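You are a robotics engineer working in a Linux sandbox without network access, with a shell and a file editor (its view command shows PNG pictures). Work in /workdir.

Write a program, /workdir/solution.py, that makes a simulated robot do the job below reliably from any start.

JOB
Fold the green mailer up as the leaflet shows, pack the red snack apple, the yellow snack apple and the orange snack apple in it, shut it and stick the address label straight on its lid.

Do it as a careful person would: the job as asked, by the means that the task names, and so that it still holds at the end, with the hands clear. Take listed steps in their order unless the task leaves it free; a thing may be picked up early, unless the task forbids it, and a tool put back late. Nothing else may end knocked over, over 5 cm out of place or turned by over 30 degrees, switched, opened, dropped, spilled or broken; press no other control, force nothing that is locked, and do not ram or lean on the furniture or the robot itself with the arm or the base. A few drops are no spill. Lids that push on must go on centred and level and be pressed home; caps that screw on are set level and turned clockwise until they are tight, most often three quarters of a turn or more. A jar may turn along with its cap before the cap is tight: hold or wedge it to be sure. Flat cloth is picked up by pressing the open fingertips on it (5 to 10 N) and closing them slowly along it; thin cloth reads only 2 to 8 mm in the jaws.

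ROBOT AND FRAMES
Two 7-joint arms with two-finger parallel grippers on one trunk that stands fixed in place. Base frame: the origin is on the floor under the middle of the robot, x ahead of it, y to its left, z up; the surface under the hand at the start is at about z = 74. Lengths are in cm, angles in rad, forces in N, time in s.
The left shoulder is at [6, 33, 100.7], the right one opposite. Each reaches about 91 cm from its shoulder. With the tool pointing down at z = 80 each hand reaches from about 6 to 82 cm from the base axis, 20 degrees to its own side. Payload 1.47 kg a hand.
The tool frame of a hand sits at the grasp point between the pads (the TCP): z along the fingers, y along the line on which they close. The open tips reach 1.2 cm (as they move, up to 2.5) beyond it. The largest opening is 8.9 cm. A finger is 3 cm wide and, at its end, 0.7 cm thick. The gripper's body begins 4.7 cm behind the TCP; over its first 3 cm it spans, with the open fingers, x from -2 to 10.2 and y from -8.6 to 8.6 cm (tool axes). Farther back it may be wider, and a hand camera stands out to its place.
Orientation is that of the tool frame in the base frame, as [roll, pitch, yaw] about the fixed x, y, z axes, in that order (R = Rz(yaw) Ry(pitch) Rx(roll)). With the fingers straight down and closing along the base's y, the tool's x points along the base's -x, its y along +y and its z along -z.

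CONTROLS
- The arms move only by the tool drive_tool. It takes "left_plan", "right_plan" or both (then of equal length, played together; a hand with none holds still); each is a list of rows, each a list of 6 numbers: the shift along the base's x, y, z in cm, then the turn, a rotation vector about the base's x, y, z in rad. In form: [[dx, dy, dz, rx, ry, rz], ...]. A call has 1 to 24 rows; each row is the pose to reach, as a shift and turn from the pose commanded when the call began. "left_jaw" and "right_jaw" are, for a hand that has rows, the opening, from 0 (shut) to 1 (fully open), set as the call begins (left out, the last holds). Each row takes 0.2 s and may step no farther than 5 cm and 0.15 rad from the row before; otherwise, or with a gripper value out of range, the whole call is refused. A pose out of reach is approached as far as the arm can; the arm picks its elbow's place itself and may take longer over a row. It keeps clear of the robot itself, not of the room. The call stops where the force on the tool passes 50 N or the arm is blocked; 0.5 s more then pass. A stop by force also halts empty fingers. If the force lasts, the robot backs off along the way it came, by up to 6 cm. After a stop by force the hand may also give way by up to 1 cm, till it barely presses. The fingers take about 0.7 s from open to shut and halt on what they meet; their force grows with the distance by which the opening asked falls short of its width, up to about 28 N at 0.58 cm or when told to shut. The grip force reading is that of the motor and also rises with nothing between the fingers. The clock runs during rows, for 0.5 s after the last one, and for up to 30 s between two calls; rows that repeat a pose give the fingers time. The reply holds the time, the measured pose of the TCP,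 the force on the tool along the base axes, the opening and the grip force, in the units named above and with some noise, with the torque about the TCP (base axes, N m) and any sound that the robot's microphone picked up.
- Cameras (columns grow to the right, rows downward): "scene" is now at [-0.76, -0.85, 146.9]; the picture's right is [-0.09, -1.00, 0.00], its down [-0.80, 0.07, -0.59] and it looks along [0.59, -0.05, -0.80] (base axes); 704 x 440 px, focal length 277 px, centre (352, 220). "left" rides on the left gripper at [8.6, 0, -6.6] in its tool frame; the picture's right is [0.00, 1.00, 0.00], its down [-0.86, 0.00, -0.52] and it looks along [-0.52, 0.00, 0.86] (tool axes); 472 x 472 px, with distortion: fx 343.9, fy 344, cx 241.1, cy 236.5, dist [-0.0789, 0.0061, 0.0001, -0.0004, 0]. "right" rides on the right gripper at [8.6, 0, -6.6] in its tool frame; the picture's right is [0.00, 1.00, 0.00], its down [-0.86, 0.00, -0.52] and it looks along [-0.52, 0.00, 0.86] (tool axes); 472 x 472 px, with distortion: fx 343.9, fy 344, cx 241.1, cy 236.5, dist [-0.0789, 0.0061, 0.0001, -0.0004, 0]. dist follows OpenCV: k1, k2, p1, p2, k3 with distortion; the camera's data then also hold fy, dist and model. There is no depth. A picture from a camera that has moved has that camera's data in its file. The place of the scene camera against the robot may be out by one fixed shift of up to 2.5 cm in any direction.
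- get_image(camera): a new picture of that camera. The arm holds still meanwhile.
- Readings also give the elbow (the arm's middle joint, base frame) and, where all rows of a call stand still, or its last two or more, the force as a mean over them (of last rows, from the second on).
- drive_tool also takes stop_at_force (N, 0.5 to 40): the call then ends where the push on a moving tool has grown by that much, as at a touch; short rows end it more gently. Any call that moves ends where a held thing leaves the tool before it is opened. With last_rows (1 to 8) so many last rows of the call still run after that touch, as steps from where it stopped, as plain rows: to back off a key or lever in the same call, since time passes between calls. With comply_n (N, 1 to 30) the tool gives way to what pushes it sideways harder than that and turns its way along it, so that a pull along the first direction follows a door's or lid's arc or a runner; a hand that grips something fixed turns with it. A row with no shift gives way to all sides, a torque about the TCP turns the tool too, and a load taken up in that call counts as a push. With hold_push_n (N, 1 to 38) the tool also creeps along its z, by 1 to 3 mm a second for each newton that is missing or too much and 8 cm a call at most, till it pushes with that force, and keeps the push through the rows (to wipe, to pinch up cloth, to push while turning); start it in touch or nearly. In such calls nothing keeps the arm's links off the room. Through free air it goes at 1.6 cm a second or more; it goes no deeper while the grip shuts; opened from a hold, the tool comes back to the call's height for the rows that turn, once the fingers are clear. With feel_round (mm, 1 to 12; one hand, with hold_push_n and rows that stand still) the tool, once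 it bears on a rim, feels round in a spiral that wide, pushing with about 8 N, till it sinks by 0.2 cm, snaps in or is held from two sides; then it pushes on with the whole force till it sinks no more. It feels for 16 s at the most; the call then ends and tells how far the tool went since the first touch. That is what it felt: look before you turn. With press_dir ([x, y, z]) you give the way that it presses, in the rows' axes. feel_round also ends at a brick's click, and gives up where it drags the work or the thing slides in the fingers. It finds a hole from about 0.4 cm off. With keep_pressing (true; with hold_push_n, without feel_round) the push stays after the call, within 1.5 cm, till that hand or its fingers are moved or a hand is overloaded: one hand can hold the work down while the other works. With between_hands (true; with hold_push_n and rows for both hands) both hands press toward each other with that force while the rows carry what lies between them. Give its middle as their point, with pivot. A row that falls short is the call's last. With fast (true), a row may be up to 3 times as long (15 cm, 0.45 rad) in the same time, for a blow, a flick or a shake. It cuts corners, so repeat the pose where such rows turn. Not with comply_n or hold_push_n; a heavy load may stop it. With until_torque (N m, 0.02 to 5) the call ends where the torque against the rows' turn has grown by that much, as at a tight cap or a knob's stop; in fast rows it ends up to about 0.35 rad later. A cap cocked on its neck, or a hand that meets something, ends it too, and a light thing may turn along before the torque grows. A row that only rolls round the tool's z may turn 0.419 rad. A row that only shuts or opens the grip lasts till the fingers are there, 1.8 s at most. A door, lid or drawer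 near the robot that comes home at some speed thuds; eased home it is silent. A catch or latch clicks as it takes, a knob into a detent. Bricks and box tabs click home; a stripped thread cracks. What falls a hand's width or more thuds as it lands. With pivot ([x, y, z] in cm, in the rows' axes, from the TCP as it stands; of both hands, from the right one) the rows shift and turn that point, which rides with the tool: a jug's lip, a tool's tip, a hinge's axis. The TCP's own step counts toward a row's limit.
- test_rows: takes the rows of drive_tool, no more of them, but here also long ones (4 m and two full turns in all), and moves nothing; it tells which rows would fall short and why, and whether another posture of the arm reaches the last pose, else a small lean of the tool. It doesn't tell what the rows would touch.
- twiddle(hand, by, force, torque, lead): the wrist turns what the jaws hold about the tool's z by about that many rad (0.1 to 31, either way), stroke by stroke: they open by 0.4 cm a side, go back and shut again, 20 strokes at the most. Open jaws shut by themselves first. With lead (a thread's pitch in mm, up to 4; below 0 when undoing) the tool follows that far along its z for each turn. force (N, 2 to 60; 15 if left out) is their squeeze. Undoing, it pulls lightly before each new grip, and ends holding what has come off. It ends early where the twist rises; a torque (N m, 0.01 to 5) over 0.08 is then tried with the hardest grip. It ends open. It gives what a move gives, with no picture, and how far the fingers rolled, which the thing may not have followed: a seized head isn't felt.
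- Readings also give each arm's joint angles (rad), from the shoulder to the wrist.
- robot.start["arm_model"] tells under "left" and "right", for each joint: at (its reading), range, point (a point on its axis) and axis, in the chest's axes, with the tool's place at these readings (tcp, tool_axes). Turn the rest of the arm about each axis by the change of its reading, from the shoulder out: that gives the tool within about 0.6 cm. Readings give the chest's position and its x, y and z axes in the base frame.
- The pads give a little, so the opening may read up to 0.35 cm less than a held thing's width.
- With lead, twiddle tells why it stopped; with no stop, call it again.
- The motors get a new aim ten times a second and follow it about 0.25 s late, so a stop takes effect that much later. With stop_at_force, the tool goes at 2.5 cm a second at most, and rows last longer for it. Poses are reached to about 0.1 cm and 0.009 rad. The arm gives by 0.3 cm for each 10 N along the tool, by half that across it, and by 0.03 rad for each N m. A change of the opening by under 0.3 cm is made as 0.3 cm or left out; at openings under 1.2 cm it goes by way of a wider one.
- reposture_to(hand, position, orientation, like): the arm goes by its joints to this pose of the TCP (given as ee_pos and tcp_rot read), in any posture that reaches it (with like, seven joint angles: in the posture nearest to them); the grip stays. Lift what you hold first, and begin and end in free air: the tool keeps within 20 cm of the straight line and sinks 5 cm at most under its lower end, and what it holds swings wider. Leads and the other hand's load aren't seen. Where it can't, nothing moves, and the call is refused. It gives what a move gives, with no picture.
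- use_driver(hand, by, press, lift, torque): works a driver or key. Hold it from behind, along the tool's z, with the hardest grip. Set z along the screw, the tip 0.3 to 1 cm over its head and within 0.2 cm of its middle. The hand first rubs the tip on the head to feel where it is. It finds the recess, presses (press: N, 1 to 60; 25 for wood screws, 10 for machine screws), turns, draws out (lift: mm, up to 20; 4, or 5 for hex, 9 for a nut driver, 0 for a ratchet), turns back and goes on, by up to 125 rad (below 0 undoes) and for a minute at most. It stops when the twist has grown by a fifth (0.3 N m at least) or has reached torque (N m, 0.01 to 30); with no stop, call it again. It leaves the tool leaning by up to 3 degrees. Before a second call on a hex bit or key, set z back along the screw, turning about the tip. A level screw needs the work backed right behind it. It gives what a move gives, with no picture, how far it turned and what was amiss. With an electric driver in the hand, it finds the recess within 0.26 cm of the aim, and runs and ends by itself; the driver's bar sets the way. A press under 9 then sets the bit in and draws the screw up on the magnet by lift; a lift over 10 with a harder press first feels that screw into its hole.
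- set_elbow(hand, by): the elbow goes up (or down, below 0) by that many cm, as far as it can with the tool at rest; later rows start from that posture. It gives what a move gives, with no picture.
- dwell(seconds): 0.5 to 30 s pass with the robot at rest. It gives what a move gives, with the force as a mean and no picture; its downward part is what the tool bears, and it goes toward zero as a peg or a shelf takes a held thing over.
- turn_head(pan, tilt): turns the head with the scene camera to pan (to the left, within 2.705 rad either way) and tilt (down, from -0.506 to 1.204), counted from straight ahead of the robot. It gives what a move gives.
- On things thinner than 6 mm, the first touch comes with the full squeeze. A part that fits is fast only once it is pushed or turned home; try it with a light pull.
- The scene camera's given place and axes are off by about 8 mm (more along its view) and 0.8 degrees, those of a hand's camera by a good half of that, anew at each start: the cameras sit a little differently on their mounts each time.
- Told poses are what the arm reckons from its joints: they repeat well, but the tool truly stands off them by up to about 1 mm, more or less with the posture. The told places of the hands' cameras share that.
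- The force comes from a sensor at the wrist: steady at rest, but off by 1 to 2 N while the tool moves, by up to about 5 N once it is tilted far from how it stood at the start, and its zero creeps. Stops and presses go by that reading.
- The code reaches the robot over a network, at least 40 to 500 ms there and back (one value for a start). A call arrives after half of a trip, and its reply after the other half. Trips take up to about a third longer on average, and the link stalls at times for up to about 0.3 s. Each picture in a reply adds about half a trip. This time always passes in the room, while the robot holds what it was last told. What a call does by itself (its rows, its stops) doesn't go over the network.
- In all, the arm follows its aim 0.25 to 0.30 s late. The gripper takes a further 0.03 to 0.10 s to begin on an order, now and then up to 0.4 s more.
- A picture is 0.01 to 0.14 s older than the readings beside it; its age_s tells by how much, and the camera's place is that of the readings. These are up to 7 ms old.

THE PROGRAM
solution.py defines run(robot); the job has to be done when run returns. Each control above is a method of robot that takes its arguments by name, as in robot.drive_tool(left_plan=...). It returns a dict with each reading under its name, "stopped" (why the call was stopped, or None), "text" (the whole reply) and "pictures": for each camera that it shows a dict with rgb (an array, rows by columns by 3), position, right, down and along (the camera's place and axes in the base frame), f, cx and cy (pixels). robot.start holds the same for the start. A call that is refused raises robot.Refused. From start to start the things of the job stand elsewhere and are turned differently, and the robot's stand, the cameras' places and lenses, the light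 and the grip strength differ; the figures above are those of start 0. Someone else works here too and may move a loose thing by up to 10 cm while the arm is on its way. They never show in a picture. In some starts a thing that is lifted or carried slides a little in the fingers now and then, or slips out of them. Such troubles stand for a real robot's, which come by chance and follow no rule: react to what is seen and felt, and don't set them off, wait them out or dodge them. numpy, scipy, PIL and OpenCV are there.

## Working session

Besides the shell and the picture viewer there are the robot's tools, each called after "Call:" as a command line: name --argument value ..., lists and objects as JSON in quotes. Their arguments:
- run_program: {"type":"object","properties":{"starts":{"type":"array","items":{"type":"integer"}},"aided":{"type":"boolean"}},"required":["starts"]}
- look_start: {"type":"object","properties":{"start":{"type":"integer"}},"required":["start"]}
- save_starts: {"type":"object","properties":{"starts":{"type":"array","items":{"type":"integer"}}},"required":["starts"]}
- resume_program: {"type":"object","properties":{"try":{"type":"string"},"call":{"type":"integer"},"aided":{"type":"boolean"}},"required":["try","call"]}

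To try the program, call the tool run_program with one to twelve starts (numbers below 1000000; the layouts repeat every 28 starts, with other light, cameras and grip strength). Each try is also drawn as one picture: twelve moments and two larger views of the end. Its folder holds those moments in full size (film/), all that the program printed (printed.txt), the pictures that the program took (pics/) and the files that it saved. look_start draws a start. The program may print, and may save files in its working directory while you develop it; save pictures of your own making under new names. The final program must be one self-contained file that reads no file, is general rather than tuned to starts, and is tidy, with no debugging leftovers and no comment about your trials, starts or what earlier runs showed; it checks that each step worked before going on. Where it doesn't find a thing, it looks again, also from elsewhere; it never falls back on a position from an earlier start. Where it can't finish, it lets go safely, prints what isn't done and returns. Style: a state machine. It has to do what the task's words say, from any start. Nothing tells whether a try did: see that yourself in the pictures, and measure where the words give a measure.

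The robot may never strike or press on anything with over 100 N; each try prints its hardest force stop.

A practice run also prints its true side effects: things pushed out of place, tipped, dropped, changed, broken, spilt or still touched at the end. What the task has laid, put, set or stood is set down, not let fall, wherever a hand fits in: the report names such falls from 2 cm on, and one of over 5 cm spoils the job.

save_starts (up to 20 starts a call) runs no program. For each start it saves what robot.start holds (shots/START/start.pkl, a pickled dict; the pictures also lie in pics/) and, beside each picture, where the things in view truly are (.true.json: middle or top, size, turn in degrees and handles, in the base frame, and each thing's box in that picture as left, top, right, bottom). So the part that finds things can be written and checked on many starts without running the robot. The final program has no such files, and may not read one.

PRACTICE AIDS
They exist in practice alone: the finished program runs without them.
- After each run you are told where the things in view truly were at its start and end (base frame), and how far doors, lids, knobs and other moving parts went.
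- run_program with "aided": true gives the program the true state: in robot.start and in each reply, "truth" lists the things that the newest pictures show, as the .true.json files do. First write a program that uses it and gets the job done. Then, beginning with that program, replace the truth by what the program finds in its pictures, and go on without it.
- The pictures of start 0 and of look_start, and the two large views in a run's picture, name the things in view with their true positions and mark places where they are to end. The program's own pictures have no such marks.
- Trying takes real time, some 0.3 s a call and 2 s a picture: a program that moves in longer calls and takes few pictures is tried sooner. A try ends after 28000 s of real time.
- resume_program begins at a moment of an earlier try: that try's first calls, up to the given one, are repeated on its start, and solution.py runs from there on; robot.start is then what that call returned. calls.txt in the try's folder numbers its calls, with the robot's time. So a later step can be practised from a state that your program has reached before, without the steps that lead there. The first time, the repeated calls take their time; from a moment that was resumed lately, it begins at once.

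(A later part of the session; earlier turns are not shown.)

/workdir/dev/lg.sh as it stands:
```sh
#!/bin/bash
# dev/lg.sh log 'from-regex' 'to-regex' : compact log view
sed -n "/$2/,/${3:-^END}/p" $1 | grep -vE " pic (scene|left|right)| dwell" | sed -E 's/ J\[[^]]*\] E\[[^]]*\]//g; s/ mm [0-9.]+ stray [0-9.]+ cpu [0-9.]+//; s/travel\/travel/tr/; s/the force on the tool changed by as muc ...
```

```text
truly, at the end (base frame, cm): address label middle [48.7, -3.6, 81.0], turned -101.0 degrees; green mailer right wall top middle [46.9, -11.7, 81.1], turned to 86.8 degrees (shut 90.0, open 0.0)
truly, parts that move: green mailer left outer wall turns from 90 (shut) to 0 (open) degrees: -0 at the start, -0 to 90.4 on the way, 89.6 at the end; green mailer left wall top turns from 90 (shut) to 0 (open) degrees: 0 at the start, 0 to 99.4 on the way, 87.7 at the end; green mailer left front ear turns from 90 (shut) to 0 (open) degrees: -0 at the start, -78.8 to 172 on the way, 89.5 at the end; green mailer left inner wall turns from 90 (shut) to 0 (open) degrees: 0 at the start, 0 to 109.5 on the way, 91.7 at the end; green mailer left back ear turns from 90 (shut) to 0 (open) degrees: 0 at the start, 0 to 172 on the way, 89.5 at the end; green mailer right inner wall turns from 90 (shut) to 0 (open) degrees: -0 at the start, -0 to 108.9 on the way, 92.6 at the end; green mailer right wall top turns from 90 (shut) to 0 (open) degrees: -0 at the start, -0 to 99.6 on the way, 86.8 at the end; green mailer front wall turns from 90 (shut) to 0 (open) degrees: 0 at the start, -4 to 161.7 on the way, 89.4 at the end
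The mailer is folded, packed, shut and labelled.

start 65: the program ran to its end; ended at 305 s after 186 calls; force stops 0; side effects: none; picture: runs/060_start65/film.png
truly, at the start (base frame, cm): green mailer middle [54.5, 8.8, 74.1], turned -102.0 degrees; snack apple middle [47.5, -33.2, 76.5], turned 149.0 degrees; green mailer inside top [54.9, 8.7, 74.3], turned -102.0 degrees; snack apple middle [63.2, -27.5, 76.6], turned -23.0 degrees; snack apple middle [69.9, -16.4, 76.6], turned -100.0 degrees; address label middle [60.2, 43.2, 81.5], turned -122.0 degrees; green mailer left front ear middle [48.2, 23.1, 74.1], turned to -0.0 degrees (shut 90.0, open 0.0); green mailer front wall middle [45.4, 10.8, 74.1], turned to 0.0 degrees (shut 90.0, open 0.0); green mailer left outer wall middle [57.5, 22.2, 74.1], turned to -0.0 degrees (shut 90.0, open 0.0); green mailer left wall top middle [58.3, 25.9, 74.1], turned to 0.0 degrees (shut 90.0, open 0.0); green mailer left inner wall middle [59.1, 29.6, 74.1], turned to 0.0 degrees (shut 90.0, open 0.0); green mailer right front ear middle [42.8, -1.6, 74.1], turned to -0.0 degrees (shut 90.0, open 0.0); green mailer left back ear middle [66.2, 19.1, 74.1], turned to 0.0 degrees (shut 90.0, open 0.0); label feeder middle [63.0, 41.5, 77.7], turned -122.0 degrees; green mailer back wall middle [63.6, 6.8, 74.1], turned to -0.0 degrees (shut 90.0, open 0.0); green mailer right outer wall middle [51.5, -4.7, 74.1], turned to -0.0 degrees (shut 90.0, open 0.0)
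truly, at the end (base frame, cm): green mailer middle [51.2, 5.1, 74.1], turned -92.0 degrees; snack apple middle [47.5, -33.2, 76.5], turned 149.0 degrees; green mailer inside top [51.6, 5.1, 74.3], turned -92.0 degrees; snack apple middle [56.9, -37.3, 76.6], turned -93.0 degrees; snack apple middle [65.0, -35.2, 76.6], turned -116.0 degrees; address label middle [60.2, 43.2, 81.5], turned -122.0 degrees; green mailer left front ear middle [44.2, 17.3, 77.6], turned to -43.8 degrees (shut 90.0, open 0.0); green mailer left inner wall middle [51.9, 26.4, 74.2], turned to -0.0 degrees (shut 90.0, open 0.0)
truly, parts that move: green mailer left front ear turns from 90 (shut) to 0 (open) degrees: -0 at the start, -78.9 to 0.2 on the way, -43.8 at the end; green mailer front wall turns from 90 (shut) to 0 (open) degrees: 0 at the start, -4.2 to 162.1 on the way, 95 at the end; green mailer left outer wall turns from 90 (shut) to 0 (open) degrees: -0 at the start, -0 to 0.5 on the way, 0.1 at the end; green mailer left wall top turns from 90 (shut) to 0 (open) degrees: 0 at the start, -0.1 to 0 on the way, -0.1 at the end; green mailer left inner wall turns from 90 (shut) to 0 (open) degrees: 0 at the start, 0 to 0 on the way, -0 at the end; green mailer right front ear turns from 90 (shut) to 0 (open) degrees: -0 at the start, -78.9 to -0 on the way, -43.8 at the end; green mailer left back ear turns from 90 (shut) to 0 (open) degrees: 0 at the start, 0 to 0 on the way, -0 at the end; green mailer back wall turns from 90 (shut) to 0 (open) degrees: -0 at the start, -0.8 to 122.2 on the way, 49.4 at the end
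right ears: the left arm cannot reach [71. 24. 92.]
right ears: the left arm cannot reach [71. 24. 92.]
right ears: the left arm cannot reach [71. 24. 92.]
right ears: the left arm cannot reach [71. 24. 92.]
right ears: the left arm cannot reach [71. 24. 92.]
right ears: the left arm cannot reach [71. 24. 92.]
Not done: right ears, left ears, left flap, left latch, right flap, right latch, place, pack, right wing, left wing, tuck, crease, shut, peel, stick, smooth

start 80: the program ran to its end; ended at 1005 s after 606 calls; force stops 0; side effects: none; picture: runs/060_start80/film.png
truly, at the start (base frame, cm): green mailer middle [45.7, -2.2, 74.1], turned -62.0 degrees; snack apple middle [33.9, -42.3, 76.5], turned 123.0 degrees; green mailer inside top [46.1, -2.0, 74.3], turned -62.0 degrees; snack apple middle [45.1, -45.6, 76.6], turned 44.0 degrees; snack apple middle [59.6, -33.2, 76.6], turned -159.0 degrees; address label middle [44.1, 30.5, 81.5], turned -75.0 degrees; green mailer back wall middle [54.0, 2.2, 74.1], turned to -0.0 degrees (shut 90.0, open 0.0); green mailer left back ear middle [47.9, 13.3, 74.1], turned to 0.0 degrees (shut 90.0, open 0.0); green mailer lid middle [62.1, 6.5, 74.1], turned to -0.0 degrees (shut 90.0, open 0.0); green mailer right back ear middle [59.8, -9.1, 74.1], turned to 0.0 degrees (shut 90.0, open 0.0); green mailer left outer wall middle [39.3, 10.0, 74.1], turned to -0.0 degrees (shut 90.0, open 0.0); green mailer left lid wing middle [56.6, 16.9, 74.1], turned to 0.0 degrees (shut 90.0, open 0.0); green mailer front wall middle [37.5, -6.6, 74.1], turned to 0.0 degrees (shut 90.0, open 0.0); green mailer right outer wall middle [52.1, -14.4, 74.1], turned to -0.0 degrees (shut 90.0, open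 0.0); green mailer right lid wing middle [67.6, -3.9, 74.1], turned to 0.0 degrees (shut 90.0, open 0.0); green mailer left wall top middle [37.5, 13.3, 74.1], turned to 0.0 degrees (shut 90.0, open 0.0)
truly, at the end (base frame, cm): address label middle [45.6, -19.3, 81.0], turned -102.0 degrees; green mailer right wall top middle [44.0, -27.4, 81.1], turned to 87.9 degrees (shut 90.0, open 0.0); green mailer right lid wing middle [44.3, -26.5, 78.3], turned to 94.0 degrees (shut 90.0, open 0.0); label feeder middle [47.4, 31.0, 77.7], turned -73.0 degrees; green mailer right outer wall middle [43.9, -27.7, 77.6], turned to 89.6 degrees (shut 90.0, open 0.0); green mailer right inner wall middle [44.1, -27.0, 77.7], turned to 91.5 degrees (shut 90.0, open 0.0); green mailer lid middle [46.0, -17.6, 80.8], turned to 91.5 degrees (shut 90.0, open 0.0); green mailer front wall middle [40.1, -16.4, 77.6], turned to 89.4 degrees (shut 90.0, open 0.0); green mailer tuck flap middle [40.4, -16.5, 77.5], turned to 88.1 degrees (shut 90.0, open 0.0); green mailer back wall middle [51.7, -18.7, 77.6], turned to 90.8 degrees (shut 90.0, open 0.0)
truly, parts that move: green mailer back wall turns from 90 (shut) to 0 (open) degrees: -0 at the start, -0.7 to 121.7 on the way, 90.8 at the end; green mailer left back ear turns from 90 (shut) to 0 (open) degrees: 0 at the start, 0 to 172 on the way, 89.5 at the end; green mailer lid turns from 90 (shut) to 0 (open) degrees: -0 at the start, -1.7 to 91.5 on the way, 91.5 at the end; green mailer right back ear turns from 90 (shut) to 0 (open) degrees: 0 at the start, 0 to 172 on the way, 89.5 at the end; green mailer left outer wall turns from 90 (shut) to 0 (open) degrees: -0 at the start, -0 to 90.4 on the way, 89.6 at the end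; green mailer left lid wing turns from 90 (shut) to 0 (open) degrees: 0 at the start, -1.1 to 172 on the way, 92 at the end; green mailer front wall turns from 90 (shut) to 0 (open) degrees: 0 at the start, -3.9 to 161.9 on the way, 89.4 at the end; green mailer right outer wall turns from 90 (shut) to 0 (open) degrees: -0 at the start, -0 to 90.4 on the way, 89.6 at the end
The mailer is folded, packed, shut and labelled.

start 75: the program ran to its end; ended at 957 s after 559 calls; force stops 0; side effects: none; picture: runs/060_start75/film.png
truly, at the start (base frame, cm): green mailer middle [57.8, -2.2, 74.1], turned -83.0 degrees; snack apple middle [47.4, -37.1, 76.5], turned -127.0 degrees; green mailer inside top [58.2, -2.2, 74.3], turned -83.0 degrees; snack apple middle [60.3, -39.8, 76.6], turned -105.0 degrees; snack apple middle [67.5, -23.2, 76.6], turned 178.0 degrees; address label middle [56.0, 33.3, 81.5], turned -73.0 degrees; green mailer left front ear middle [47.1, 9.2, 74.1], turned to -0.0 degrees (shut 90.0, open 0.0); green mailer left outer wall middle [56.1, 11.5, 74.1], turned to -0.0 degrees (shut 90.0, open 0.0); green mailer left wall top middle [55.7, 15.3, 74.1], turned to 0.0 degrees (shut 90.0, open 0.0); green mailer left inner wall middle [55.2, 19.0, 74.1], turned to 0.0 degrees (shut 90.0, open 0.0); green mailer front wall middle [48.5, -3.3, 74.1], turned to 0.0 degrees (shut 90.0, open 0.0); green mailer left back ear middle [65.4, 11.4, 74.1], turned to 0.0 degrees (shut 90.0, open 0.0); label feeder middle [59.2, 34.3, 77.7], turned -73.0 degrees; green mailer back wall middle [67.1, -1.1, 74.1], turned to -0.0 degrees (shut 90.0, open 0.0); green mailer right front ear middle [50.2, -15.9, 74.1], turned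 to -0.0 degrees (shut 90.0, open 0.0); green mailer left lid wing middle [74.8, 11.7, 74.1], turned to 0.0 degrees (shut 90.0, open 0.0)
truly, at the end (base frame, cm): address label middle [47.9, -9.1, 81.0], turned -101.0 degrees; green mailer right wall top middle [46.1, -17.0, 81.1], turned to 89.1 degrees (shut 90.0, open 0.0); label feeder middle [59.2, 34.3, 77.7], turned -73.0 degrees; green mailer right outer wall middle [46.0, -17.3, 77.6], turned to 89.6 degrees (shut 90.0, open 0.0); green mailer right front ear middle [42.9, -16.3, 77.5], turned to 89.5 degrees (shut 90.0, open 0.0); green mailer right lid wing middle [46.4, -16.2, 78.2], turned to 91.3 degrees (shut 90.0, open 0.0); green mailer right inner wall middle [46.2, -16.6, 77.7], turned to 90.4 degrees (shut 90.0, open 0.0)
truly, parts that move: green mailer left front ear turns from 90 (shut) to 0 (open) degrees: -0 at the start, -78.8 to 172 on the way, 89.5 at the end; green mailer left outer wall turns from 90 (shut) to 0 (open) degrees: -0 at the start, -0 to 90.4 on the way, 89.6 at the end; green mailer left wall top turns from 90 (shut) to 0 (open) degrees: 0 at the start, -0.1 to 99.3 on the way, 89.8 at the end; green mailer left inner wall turns from 90 (shut) to 0 (open) degrees: 0 at the start, 0 to 108.7 on the way, 89.6 at the end; green mailer front wall turns from 90 (shut) to 0 (open) degrees: 0 at the start, -4.1 to 161.7 on the way, 89.4 at the end; green mailer left back ear turns from 90 (shut) to 0 (open) degrees: 0 at the start, 0 to 172 on the way, 89.5 at the end; green mailer back wall turns from 90 (shut) to 0 (open) degrees: -0 at the start, -0.8 to 122.3 on the way, 90.8 at the end; green mailer right front ear turns from 90 (shut) to 0 (open) degrees: -0 at the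 start, -78.8 to 172 on the way, 89.5 at the end
The mailer is folded, packed, shut and labelled.

start 71: the program ran to its end; ended at 1024 s after 584 calls; force stops 0; side effects: none; picture: runs/060_start71/film.png
truly, at the start (base frame, cm): green mailer middle [57.3, 5.6, 74.1], turned -107.0 degrees; snack apple middle [54.0, -25.6, 76.5], turned -129.0 degrees; green mailer inside top [57.6, 5.5, 74.3], turned -107.0 degrees; snack apple middle [74.8, -24.6, 76.6], turned -130.0 degrees; snack apple middle [82.1, -15.6, 76.6], turned -87.0 degrees; address label middle [59.8, 41.7, 81.5], turned -102.0 degrees; green mailer left front ear middle [52.2, 20.4, 74.1], turned to -0.0 degrees (shut 90.0, open 0.0); green mailer left outer wall middle [61.3, 18.8, 74.1], turned to -0.0 degrees (shut 90.0, open 0.0); green mailer left wall top middle [62.4, 22.4, 74.1], turned to 0.0 degrees (shut 90.0, open 0.0); green mailer front wall middle [48.3, 8.4, 74.1], turned to 0.0 degrees (shut 90.0, open 0.0); green mailer right inner wall middle [51.0, -14.7, 74.1], turned to 0.0 degrees (shut 90.0, open 0.0); green mailer left inner wall middle [63.5, 26.0, 74.1], turned to 0.0 degrees (shut 90.0, open 0.0); green mailer right wall top middle [52.1, -11.2, 74.1], turned to 0.0 degrees (shut 90.0, open 0.0); label feeder middle [63.1, 41.0, 77.7], turned -102.0 degrees; green mailer right front ear middle [44.7, -3.7, 74.1], turned to -0.0 degrees (shut 90.0, open 0.0); green mailer right outer wall middle [53.2, -7.6, 74.1], turned to -0.0 degrees (shut 90.0, open 0.0)
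truly, at the end (base frame, cm): address label middle [50.1, -7.6, 81.0], turned -100.0 degrees; green mailer right wall top middle [48.2, -15.5, 81.1], turned to 88.1 degrees (shut 90.0, open 0.0); green mailer right outer wall middle [48.2, -15.8, 77.6], turned to 89.6 degrees (shut 90.0, open 0.0)
truly, parts that move: green mailer left front ear turns from 90 (shut) to 0 (open) degrees: -0 at the start, -78.9 to 172 on the way, 89.5 at the end; green mailer left outer wall turns from 90 (shut) to 0 (open) degrees: -0 at the start, -0 to 90.4 on the way, 89.6 at the end; green mailer left wall top turns from 90 (shut) to 0 (open) degrees: 0 at the start, 0 to 99.4 on the way, 90.1 at the end; green mailer front wall turns from 90 (shut) to 0 (open) degrees: 0 at the start, -4.2 to 161.8 on the way, 89.4 at the end; green mailer right inner wall turns from 90 (shut) to 0 (open) degrees: 0 at the start, 0 to 109.8 on the way, 91.3 at the end; green mailer left inner wall turns from 90 (shut) to 0 (open) degrees: 0 at the start, 0 to 108.9 on the way, 89.3 at the end; green mailer right wall top turns from 90 (shut) to 0 (open) degrees: 0 at the start, 0 to 99.6 on the way, 88.1 at the end; green mailer right front ear turns from 90 (shut) to 0 (open) degrees: -0 at the start, -78.9 to 172 on the way, 89.5 at the end
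slide: the blank did not follow the fingers
The mailer is folded, packed, shut and labelled.

start 57: the program ran to its end; ended at 936 s after 547 calls; force stops 0; side effects: none; picture: runs/060_start57/film.png
truly, at the start (base frame, cm): green mailer middle [55.0, -10.7, 74.1], turned -100.0 degrees; snack apple middle [42.9, -32.6, 76.5], turned 164.0 degrees; green mailer inside top [55.4, -10.8, 74.3], turned -100.0 degrees; snack apple middle [57.2, -40.8, 76.6], turned 25.0 degrees; snack apple middle [78.2, -30.3, 76.6], turned 38.0 degrees; address label middle [62.0, 31.3, 81.5], turned -116.0 degrees; green mailer right inner wall middle [51.2, -31.7, 74.1], turned to 0.0 degrees (shut 90.0, open 0.0); green mailer right wall top middle [51.9, -28.0, 74.1], turned to 0.0 degrees (shut 90.0, open 0.0); green mailer right front ear middle [43.7, -21.5, 74.1], turned to -0.0 degrees (shut 90.0, open 0.0); green mailer right outer wall middle [52.5, -24.3, 74.1], turned to -0.0 degrees (shut 90.0, open 0.0); green mailer right back ear middle [61.8, -24.8, 74.1], turned to 0.0 degrees (shut 90.0, open 0.0); green mailer front wall middle [45.8, -9.0, 74.1], turned to 0.0 degrees (shut 90.0, open 0.0); green mailer left front ear middle [48.2, 3.4, 74.1], turned to -0.0 degrees (shut 90.0, open 0.0); green mailer back wall middle [64.2, -12.4, 74.1], turned to -0.0 degrees (shut 90.0, open 0.0); green mailer right lid wing middle [71.2, -25.6, 74.1], turned to 0.0 degrees (shut 90.0, open 0.0); green mailer left outer wall middle [57.5, 2.9, 74.1], turned to -0.0 degrees (shut 90.0, open 0.0)
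truly, at the end (base frame, cm): address label middle [47.8, -9.5, 81.0], turned -102.0 degrees; green mailer right wall top middle [46.1, -17.4, 81.1], turned to 87.7 degrees (shut 90.0, open 0.0); green mailer right outer wall middle [46.0, -17.8, 77.6], turned to 89.6 degrees (shut 90.0, open 0.0); green mailer right lid wing middle [46.4, -16.6, 78.2], turned to 92.0 degrees (shut 90.0, open 0.0); green mailer right inner wall middle [46.1, -17.1, 77.7], turned to 91.7 degrees (shut 90.0, open 0.0)
truly, parts that move: green mailer right inner wall turns from 90 (shut) to 0 (open) degrees: 0 at the start, 0 to 109.3 on the way, 91.7 at the end; green mailer right wall top turns from 90 (shut) to 0 (open) degrees: 0 at the start, 0 to 99.6 on the way, 87.7 at the end; green mailer right front ear turns from 90 (shut) to 0 (open) degrees: -0 at the start, -78.8 to 172 on the way, 89.5 at the end; green mailer right outer wall turns from 90 (shut) to 0 (open) degrees: -0 at the start, -0.1 to 90.4 on the way, 89.6 at the end; green mailer right back ear turns from 90 (shut) to 0 (open) degrees: 0 at the start, 0 to 172 on the way, 89.5 at the end; green mailer front wall turns from 90 (shut) to 0 (open) degrees: 0 at the start, -3.6 to 161.9 on the way, 89.4 at the end; green mailer left front ear turns from 90 (shut) to 0 (open) degrees: -0 at the start, -78.8 to 172 on the way, 89.5 at the end; green mailer back wall turns from 90 (shut) to 0 (open) degrees: -0 at the start, -0.6 to 121.8 on the way, 90.8 at the end
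The mailer is folded, packed, shut and labelled.

start 79: the program ran to its end; ended at 1028 s after 564 calls; force stops 0; side effects: none; picture: runs/060_start79/film.png
truly, at the start (base frame, cm): green mailer middle [51.6, 2.5, 74.1], turned -115.0 degrees; snack apple middle [39.2, -26.8, 76.5], turned 68.0 degrees; green mailer inside top [51.9, 2.3, 74.3], turned -115.0 degrees; snack apple middle [66.5, -38.1, 76.6], turned -177.0 degrees; snack apple middle [49.9, -42.0, 76.6], turned 176.0 degrees; address label middle [61.7, 35.0, 81.5], turned -88.0 degrees; green mailer front wall middle [43.1, 6.4, 74.1], turned to 0.0 degrees (shut 90.0, open 0.0); green mailer right lid wing middle [63.5, -16.0, 74.1], turned to 0.0 degrees (shut 90.0, open 0.0); green mailer right front ear middle [37.9, -5.2, 74.1], turned to -0.0 degrees (shut 90.0, open 0.0); green mailer right back ear middle [54.7, -12.9, 74.1], turned to 0.0 degrees (shut 90.0, open 0.0); green mailer right inner wall middle [42.7, -16.9, 74.1], turned to 0.0 degrees (shut 90.0, open 0.0); green mailer left front ear middle [48.5, 17.8, 74.1], turned to -0.0 degrees (shut 90.0, open 0.0); green mailer right wall top middle [44.2, -13.5, 74.1], turned to 0.0 degrees (shut 90.0, open 0.0); green mailer right outer wall middle [45.8, -10.1, 74.1], turned to -0.0 degrees (shut 90.0, open 0.0); green mailer left outer wall middle [57.4, 15.0, 74.1], turned to -0.0 degrees (shut 90.0, open 0.0); green mailer back wall middle [60.1, -1.5, 74.1], turned to -0.0 degrees (shut 90.0, open 0.0)
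truly, at the end (base frame, cm): address label middle [47.6, -9.8, 81.0], turned -101.0 degrees; green mailer right wall top middle [46.0, -17.8, 81.1], turned to 85.8 degrees (shut 90.0, open 0.0); green mailer right outer wall middle [46.0, -18.1, 77.6], turned to 89.6 degrees (shut 90.0, open 0.0); green mailer right lid wing middle [46.4, -16.8, 78.3], turned to 94.0 degrees (shut 90.0, open 0.0); green mailer right inner wall middle [46.1, -17.4, 77.7], turned to 93.6 degrees (shut 90.0, open 0.0)
truly, parts that move: green mailer front wall turns from 90 (shut) to 0 (open) degrees: 0 at the start, -4.1 to 161.7 on the way, 89.4 at the end; green mailer right lid wing turns from 90 (shut) to 0 (open) degrees: 0 at the start, -2.5 to 172 on the way, 94 at the end; green mailer right front ear turns from 90 (shut) to 0 (open) degrees: -0 at the start, -78.8 to 172 on the way, 89.5 at the end; green mailer right back ear turns from 90 (shut) to 0 (open) degrees: 0 at the start, 0 to 172 on the way, 89.5 at the end; green mailer right inner wall turns from 90 (shut) to 0 (open) degrees: 0 at the start, 0 to 108.4 on the way, 93.6 at the end; green mailer left front ear turns from 90 (shut) to 0 (open) degrees: -0 at the start, -78.8 to 172 on the way, 89.5 at the end; green mailer right wall top turns from 90 (shut) to 0 (open) degrees: 0 at the start, 0 to 99.7 on the way, 85.8 at the end; green mailer right outer wall turns from 90 (shut) to 0 (open) degrees: -0 at the start, -0 to 90.4 on the way, 89.6 at the end
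The mailer is folded, packed, shut and labelled.

start 102: the program ran to its end; ended at 1265 s after 697 calls; force stops 0; side effects: none; picture: runs/060_start102/film.png
truly, at the start (base frame, cm): green mailer middle [70.0, -12.4, 74.1], turned 82.0 degrees; snack apple middle [37.7, -45.4, 76.5], turned 63.0 degrees; green mailer inside top [69.6, -12.4, 74.3], turned 82.0 degrees; snack apple middle [54.8, -51.9, 76.6], turned -42.0 degrees; snack apple middle [52.5, -40.2, 76.6], turned 176.0 degrees; address label middle [41.8, 11.5, 81.5], turned -102.0 degrees; label feeder middle [45.0, 10.8, 77.7], turned -102.0 degrees; green mailer right lid wing middle [53.3, 1.9, 74.1], turned to 0.0 degrees (shut 90.0, open 0.0); green mailer tuck flap middle [42.9, -8.5, 74.1], turned to -0.0 degrees (shut 90.0, open 0.0); green mailer lid middle [51.7, -9.8, 74.1], turned to -0.0 degrees (shut 90.0, open 0.0); green mailer right back ear middle [62.7, 1.4, 74.1], turned to 0.0 degrees (shut 90.0, open 0.0); green mailer back wall middle [60.8, -11.1, 74.1], turned to -0.0 degrees (shut 90.0, open 0.0); green mailer left lid wing middle [50.0, -21.4, 74.1], turned to 0.0 degrees (shut 90.0, open 0.0); green mailer left back ear middle [59.1, -23.6, 74.1], turned to 0.0 degrees (shut 90.0, open 0.0); green mailer left inner wall middle [67.0, -33.5, 74.1], turned to 0.0 degrees (shut 90.0, open 0.0); green mailer right outer wall middle [72.0, 1.2, 74.1], turned to -0.0 degrees (shut 90.0, open 0.0)
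truly, at the end (base frame, cm): address label middle [45.2, -19.7, 81.0], turned -101.0 degrees; green mailer right wall top middle [43.6, -27.8, 81.1], turned to 88.9 degrees (shut 90.0, open 0.0); green mailer right outer wall middle [43.5, -28.1, 77.6], turned to 89.6 degrees (shut 90.0, open 0.0); green mailer right front ear middle [40.4, -27.1, 77.5], turned to 89.5 degrees (shut 90.0, open 0.0); green mailer right lid wing middle [43.9, -26.8, 78.3], turned to 94.7 degrees (shut 90.0, open 0.0); green mailer right inner wall middle [43.7, -27.4, 77.7], turned to 90.5 degrees (shut 90.0, open 0.0); green mailer lid middle [45.6, -18.0, 80.8], turned to 91.5 degrees (shut 90.0, open 0.0); green mailer front wall middle [39.7, -16.8, 77.6], turned to 89.4 degrees (shut 90.0, open 0.0); green mailer tuck flap middle [40.0, -16.8, 77.5], turned to 88.1 degrees (shut 90.0, open 0.0); green mailer back wall middle [51.3, -19.1, 77.6], turned to 90.8 degrees (shut 90.0, open 0.0); green mailer left wall top middle [47.5, -8.1, 81.1], turned to 86.9 degrees (shut 90.0, open 0.0); green mailer left inner wall middle [47.4, -8.5, 77.7], turned to 92.5 degrees (shut 90.0, open 0.0); green mailer left outer wall middle [47.6, -7.8, 77.6], turned to 89.6 degrees (shut 90.0, open 0.0)
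truly, parts that move: green mailer right lid wing turns from 90 (shut) to 0 (open) degrees: 0 at the start, -2.4 to 172 on the way, 94.7 at the end; green mailer tuck flap turns from 90 (shut) to 0 (open) degrees: -0 at the start, -0 to 114.9 on the way, 88.1 at the end; green mailer lid turns from 90 (shut) to 0 (open) degrees: -0 at the start, -1.6 to 91.5 on the way, 91.5 at the end; green mailer right back ear turns from 90 (shut) to 0 (open) degrees: 0 at the start, 0 to 172 on the way, 89.5 at the end; green mailer back wall turns from 90 (shut) to 0 (open) degrees: -0 at the start, -0.7 to 121.7 on the way, 90.8 at the end; green mailer left lid wing turns from 90 (shut) to 0 (open) degrees: 0 at the start, -2.6 to 172 on the way, 92.3 at the end; green mailer left back ear turns from 90 (shut) to 0 (open) degrees: 0 at the start, 0 to 172 on the way, 89.5 at the end; green mailer left inner wall turns from 90 (shut) to 0 (open) degrees: 0 at the start, 0 to 109.2 on the way, 92.5 at the end
smooth: the left arm fell short
smooth: the left arm fell short
smooth: the left arm fell short
smooth: the left arm fell short
smooth: the left arm fell short
smooth: the left arm fell short
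Not done: smooth

start 70: the program ran to its end; ended at 1147 s after 566 calls; force stops 0; side effects: none; picture: runs/060_start70/film.png
truly, at the start (base frame, cm): green mailer middle [50.5, -9.0, 74.1], turned -92.0 degrees; snack apple middle [48.9, -54.8, 76.5], turned 156.0 degrees; green mailer inside top [50.9, -9.0, 74.3], turned -92.0 degrees; snack apple middle [50.7, -44.3, 76.6], turned 49.0 degrees; snack apple middle [61.1, -47.5, 76.6], turned -100.0 degrees; address label middle [48.4, 23.8, 81.5], turned -77.0 degrees; green mailer left front ear middle [41.7, 3.9, 74.1], turned to -0.0 degrees (shut 90.0, open 0.0); green mailer left outer wall middle [51.0, 4.8, 74.1], turned to -0.0 degrees (shut 90.0, open 0.0); green mailer front wall middle [41.2, -8.7, 74.1], turned to 0.0 degrees (shut 90.0, open 0.0); green mailer left wall top middle [51.1, 8.5, 74.1], turned to 0.0 degrees (shut 90.0, open 0.0); green mailer right front ear middle [40.8, -21.3, 74.1], turned to -0.0 degrees (shut 90.0, open 0.0); green mailer right inner wall middle [49.7, -30.3, 74.1], turned to 0.0 degrees (shut 90.0, open 0.0); green mailer left inner wall middle [51.3, 12.3, 74.1], turned to 0.0 degrees (shut 90.0, open 0.0); green mailer left back ear middle [60.2, 3.2, 74.1], turned to 0.0 degrees (shut 90.0, open 0.0); green mailer right wall top middle [49.8, -26.6, 74.1], turned to 0.0 degrees (shut 90.0, open 0.0); green mailer back wall middle [59.8, -9.4, 74.1], turned to -0.0 degrees (shut 90.0, open 0.0)
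truly, at the end (base frame, cm): address label middle [45.4, -19.4, 81.0], turned -101.0 degrees; green mailer right wall top middle [43.8, -27.6, 81.1], turned to 88.4 degrees (shut 90.0, open 0.0); green mailer right lid wing middle [44.2, -26.6, 78.3], turned to 94.6 degrees (shut 90.0, open 0.0); green mailer right outer wall middle [43.8, -27.9, 77.6], turned to 89.6 degrees (shut 90.0, open 0.0); green mailer right inner wall middle [43.9, -27.2, 77.7], turned to 91.0 degrees (shut 90.0, open 0.0); green mailer lid middle [45.9, -17.8, 80.8], turned to 91.5 degrees (shut 90.0, open 0.0); label feeder middle [51.6, 24.5, 77.7], turned -76.0 degrees; green mailer front wall middle [40.0, -16.6, 77.6], turned to 89.4 degrees (shut 90.0, open 0.0); green mailer tuck flap middle [40.3, -16.7, 77.5], turned to 88.1 degrees (shut 90.0, open 0.0); green mailer back wall middle [51.6, -18.9, 77.6], turned to 90.8 degrees (shut 90.0, open 0.0)
truly, parts that move: green mailer left front ear turns from 90 (shut) to 0 (open) degrees: -0 at the start, -78.9 to 172 on the way, 89.5 at the end; green mailer left outer wall turns from 90 (shut) to 0 (open) degrees: -0 at the start, -0 to 90.4 on the way, 89.6 at the end; green mailer front wall turns from 90 (shut) to 0 (open) degrees: 0 at the start, -3.9 to 162 on the way, 89.4 at the end; green mailer left wall top turns from 90 (shut) to 0 (open) degrees: 0 at the start, 0 to 99.7 on the way, 87 at the end; green mailer right front ear turns from 90 (shut) to 0 (open) degrees: -0 at the start, -78.9 to 172 on the way, 89.5 at the end; green mailer right inner wall turns from 90 (shut) to 0 (open) degrees: 0 at the start, 0 to 108.7 on the way, 91 at the end; green mailer left inner wall turns from 90 (shut) to 0 (open)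 degrees: 0 at the start, 0 to 108.8 on the way, 92.4 at the end; green mailer left back ear turns from 90 (shut) to 0 (open) degrees: 0 at the start, 0 to 172 on the way, 89.5 at the end
The mailer is folded, packed, shut and labelled.
```

```bash
cd /workdir; W=230 dev/lg.sh runs/060_start65/log.txt '== back wall' 'END' | grep -v ' pic ' | cut -c1-200 | head -80
```

```text
== back wall call 36 t=81 apples [[47.5, -33.1], [63.5, -27.6], [70.2, -16.6]]
 38 88s pick/tr R [21.15 18.96 13.23] F[0 0 0] g8.88
 39 89s pick/tr R [21.74 19.67 13.52] F[-1 0 -1] g8.88
 42 91s clear_way/pick/take_apple R [21.78 19.44 8.77] F[0 0 0] g8.88
 43 95s clear_way/pick/take_apple R [21.7 19.42 2.8 ] F[0 0 0] g8.88
 44 96s pick/take_apple/grip R [21.7 19.43 1.82] F[0 0 0] g5.29
 45 99s clear_way/pick/take_apple R [21.77 19.42 12.69] F[0 0 -1] g5.29
 46 101s park/tr R [40.52 14.27 10.82] F[0 0 -1] g5.29
 47 103s clear_way/park/set_apple_down R [40.61 14.19 4.33] F[0 0 -1] g5.29
 48 106s clear_way/park/set_apple_down R [40.56 14.26 1.8 ] F[0 0 0] g5.29 STOP stopped in row 8 (right hand): 
 49 107s park/set_apple_down/grip R [40.56 14.27 2.38] F[0 0 0] g7.72
 50 108s clear_way/park/set_apple_down R [40.64 14.12 9.77] F[0 0 0] g7.72
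 51 109s back_wall/clear_way/park R [40.67 14.18 13.35] F[0 0 0] g7.72
 52 113s poise_at_tuck/tr R [12.03 25.25 18.04] F[0 0 0] g8.88
 53 116s poise_at_tuck/tr L [-7.02 -13.28 8.01] F[0 0 0] g0.0
SEE 55 (50.18,5.17,-89.7) err [0.17 0.12 0.2 ] 0.7 tilt 0 | 
 56 118s back_wall/get_under_tuck R [12.14 25.29 6.17] F[0 0 1] g8.88
 57 119s back_wall/get_under_tuck L [-7.03 -13.23 0.55] F[0 0 0] g0.0
 58 120s back_wall/get_under_tuck L [-6.99 -13.24 -0.61] F[-1 0 3] g0.0
 59 122s back_wall/get_under_tuck R [3.98 27.3 6.28] F[0 0 0] g8.88
 60 123s back_wall/get_under_tuck L [-7.04 -13.33 1.47] F[0 0 0] g0.0
 61 124s back_wall/get_under_tuck L [-7.02 -13.25 4.02] F[0 0 0] g0.0
 62 126s sweep_back_wall/tr L [-8.02 -1.84 4.17] F[0 0 -1] g0.0
 63 127s back_wall/sweep_back_wall/press L [-8.01 -1.83 1.73] F[0 1 -1] g0.0
 64 128s back_wall/sweep_back_wall/press L [-8.04 -1.84 1.2 ] F[-2 -2 5] g0.0
 65 129s sweep_back_wall/press/bear L [-8.02 -1.83 1.16] F[-3 -4 12] g0.0
 66 130s sweep_back_wall/press/bear L [-8.03 -1.81 1.16] F[-3 -5 14] g0.0
 67 132s back_wall/sweep_back_wall l [-7.95 -1.74 1.18] F[-2 -4 14] g0.0 R [6.07 19.88 17.55] F[-1 1 -1] g8.88
 68 136s back_wall/sweep_back_wall l [-7.86 -1.75 1.2 ] F[-1 -4 10] g0.0 R [7.39 -9.74 17.14] F[-3 4 4] g5.13
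 69 141s back_wall/sweep_back_wall l [-7.86 -1.72 1.17] F[-1 -2 12] g0.0 R [19.99 16.69 25.62] F[-1 0 0] g5.0
 70 143s back_wall/sweep_back_wall L [-12.04 -1.85 11.15] F[0 0 -1] g0.0
SEE 72 (50.02,5.14,-92.2) err [0.34 -0.1 0.1 ] 0.2 tilt 0 | back=54/53
== front wall call 72 t=143 apples [[47.5, -33.1], [63.5, -27.6], [64.9, -35.5]]
 74 149s lookout/tr L [-16.98 -2.66 15.46] F[0 0 0] g0.0
 75 151s lookout/tr L [-17.99 -2.99 17. ] F[0 0 0] g0.0
SEE 77 (49.86,4.98,-91.8) err [0.18 0.04 0.1 ] -0.2 tilt 0 | back=54
 78 156s pin_base/tr R [-1.14 2.48 10.18] F[-1 0 0] g0.0
 79 158s front_wall/pin_base/press R [-1.17 2.42 1.73] F[0 0 0] g0.0
 80 159s front_wall/pin_base/press R [-1.12 2.45 1.22] F[1 -1 4] g0.0
 81 160s pin_base/press/bear R [-1.14 2.48 1.2 ] F[2 -3 10] g0.0
 82 160s pin_base/press/bear R [-1.19 2.55 1.22] F[3 -3 14] g0.0
 83 161s pin_base/press/bear R [-1.2 2.54 1.21] F[3 -4 16] g0.0
 84 162s pin_base/press/bear R [-1.2 2.55 1.21] F[4 -5 19] g0.0
SEE 86 (50.00,5.07,-91.7) err [0.17 0.01 0.1 ] -0.3 tilt 0 | back=54/53
 87 165s raise_front_wall/tr L [-3.22 -15. 8.49] F[0 0 -1] g0.0 r [-1.11 2.43 1.21] F[4 -5 18] g0.0
 88 167s front_wall/raise_front_wall L [-3.21 -14. -3.54] F[0 0 0] g0.0 r [-1.11 2.43 1.21] F[3 -4 18] g0.0
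 89 172s front_wall/raise_front_wall L [-3.21 -5.79 4.88] F[0 -3 2] g0.0 r [-1.15 2.89 1.22] F[0 3 14] g0.0
 90 174s front_wall/raise_front_wall L [-3.24 -13.96 6.01] F[0 0 0] g0.0 r [-1.15 2.89 1.22] F[0 2 14] g0.0
 91 177s poise_at_front_wall/tr L [-1.98 -13.67 8.86] F[-1 0 -1] g0.0 r [-1.15 2.88 1.22] F[0 2 14] g0.0
SEE 93 (50.48,5.07,-92.1) err [0.17 0.03 0.1 ] 0.1 tilt 0 | front=51/49 back=54/51
 94 178s front_wall/pin_base R [-0.99 1.8 1.65] F[0 0 0] g0.0
 95 179s front_wall/pin_base/press R [-1.17 4.21 1.74] F[0 0 0] g0.0
 96 180s front_wall/pin_base/press R [-1.12 4.26 1.23] F[0 -1 4] g0.0
 97 181s pin_base/press/bear R [-1.15 4.3 1.21] F[2 -3 10] g0.0
 98 182s pin_base/press/bear R [-1.16 4.31 1.2 ] F[4 -4 15] g0.0
 99 182s pin_base/press/bear R [-1.16 4.31 1.2 ] F[4 -5 17] g0.0
 100 183s pin_base/press/bear R [-1.18 4.36 1.19] F[5 -5 18] g0.0
 101 184s poise_at_front_wall/tr L [-1.95 -13.67 8.89] F[-1 0 -1] g0.0 r [-1.18 4.37 1.19] F[5 -5 18] g0.0
 102 189s front_wall/fold_front_wall L [-1.93 -3.23 5.12] F[-1 -2 2] g0.0 r [-1.16 4.66 1.2 ] F[2 0 15] g0.0
 103 192s front_wall/fold_front_wall L [-1.91 -1.12 2.67] F[-2 -4 16] g0.0 r [-1.16 4.67 1.2 ] F[2 0 15] g0.0
 104 193s front_wall/fold_front_wall/bear L [-1.92 -1.05 2.47] F[-3 -6 20] g0.0 r [-1.16 4.67 1.2 ] F[1 1 15] g0.0
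 105 193s front_wall/fold_front_wall/bear L [-1.92 -1.04 2.43] F[-4 -8 25] g0.0 r [-1.16 4.67 1.2 ] F[1 1 14] g0.0
 106 197s front_wall/fold_front_wall L [-1.93 -10.89 11.14] F[-1 0 -1] g0.0 r [-1.17 4.67 1.2 ] F[2 0 16] g0.0
 107 200s front_wall/fold_front_wall R [14.88 -0.77 16.22] F[0 0 0] g0.0
 108 201s lookout/tr L [-18.03 -2.9 17.05] F[0 0 0] g0.0
SEE 110 (50.91,5.16,-92.0) err [0.15 0.1 0.1 ] -0.0 tilt 0 | front=88 back=51 RfrontE=-41/-39 LfrontE=-41/-39
 111 204s pin_base/tr R [-1.03 4.27 10.19] F[0 0 0] g0.0
 112 206s front_wall/pin_base/press R [-1.04 4.24 1.69] F[0 0 1] g0.0
 113 207s front_wall/pin_base/press R [-1.12 4.34 1.24] F[0 0 4] g0.0
 114 208s pin_base/press/bear R [-1.12 4.34 1.22] F[2 -2 9] g0.0
 115 209s pin_base/press/bear R [-1.14 4.36 1.21] F[3 -4 14] g0.0
 116 209s pin_base/press/bear R [-1.17 4.39 1.21] F[4 -5 16] g0.0
 117 210s pin_base/press/bear R [-1.33 4.63 1.19] F[0 -1 15] g0.0
 118 211s pin_base/press/bear R [-1.33 4.63 1.2 ] F[0 -2 17] g0.0
 119 213s poise_at_front_wall/tr L [-1.94 -13.65 8.91] F[0 0 -1] g0.0 r [-1.33 4.63 1.2 ] F[0 -2 17] g0.0
 120 218s front_wall/fold_front_wall L [-1.9 -3.27 5.07] F[-1 -2 0] g0.0 r [-1.33 4.63 1.2 ] F[0 -1 17] g0.0
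 121 220s front_wall/fold_front_wall L [-1.93 -1.24 2.49] F[-3 -8 18] g0.0 r [-1.33 4.64 1.2 ] F[0 -1 16] g0.0
 122 221s front_wall/fold_front_wall/bear L [-1.93 -1.22 2.44] F[-4 -10 23] g0.0 r [-1.32 4.65 1.2 ] F[0 -1 16] g0.0
 123 222s front_wall/fold_front_wall/bear L [-1.91 -1.22 2.4 ] F[-4 -11 24] g0.0 r [-1.32 4.65 1.2 ] F[0 0 16] g0.0
 124 223s front_wall/fold_front_wall/bear L [-1.91 -1.21 2.37] F[-7 -15 34] g0.0 r [-1.32 4.65 1.2 ] F[-1 0 15] g0.0
```

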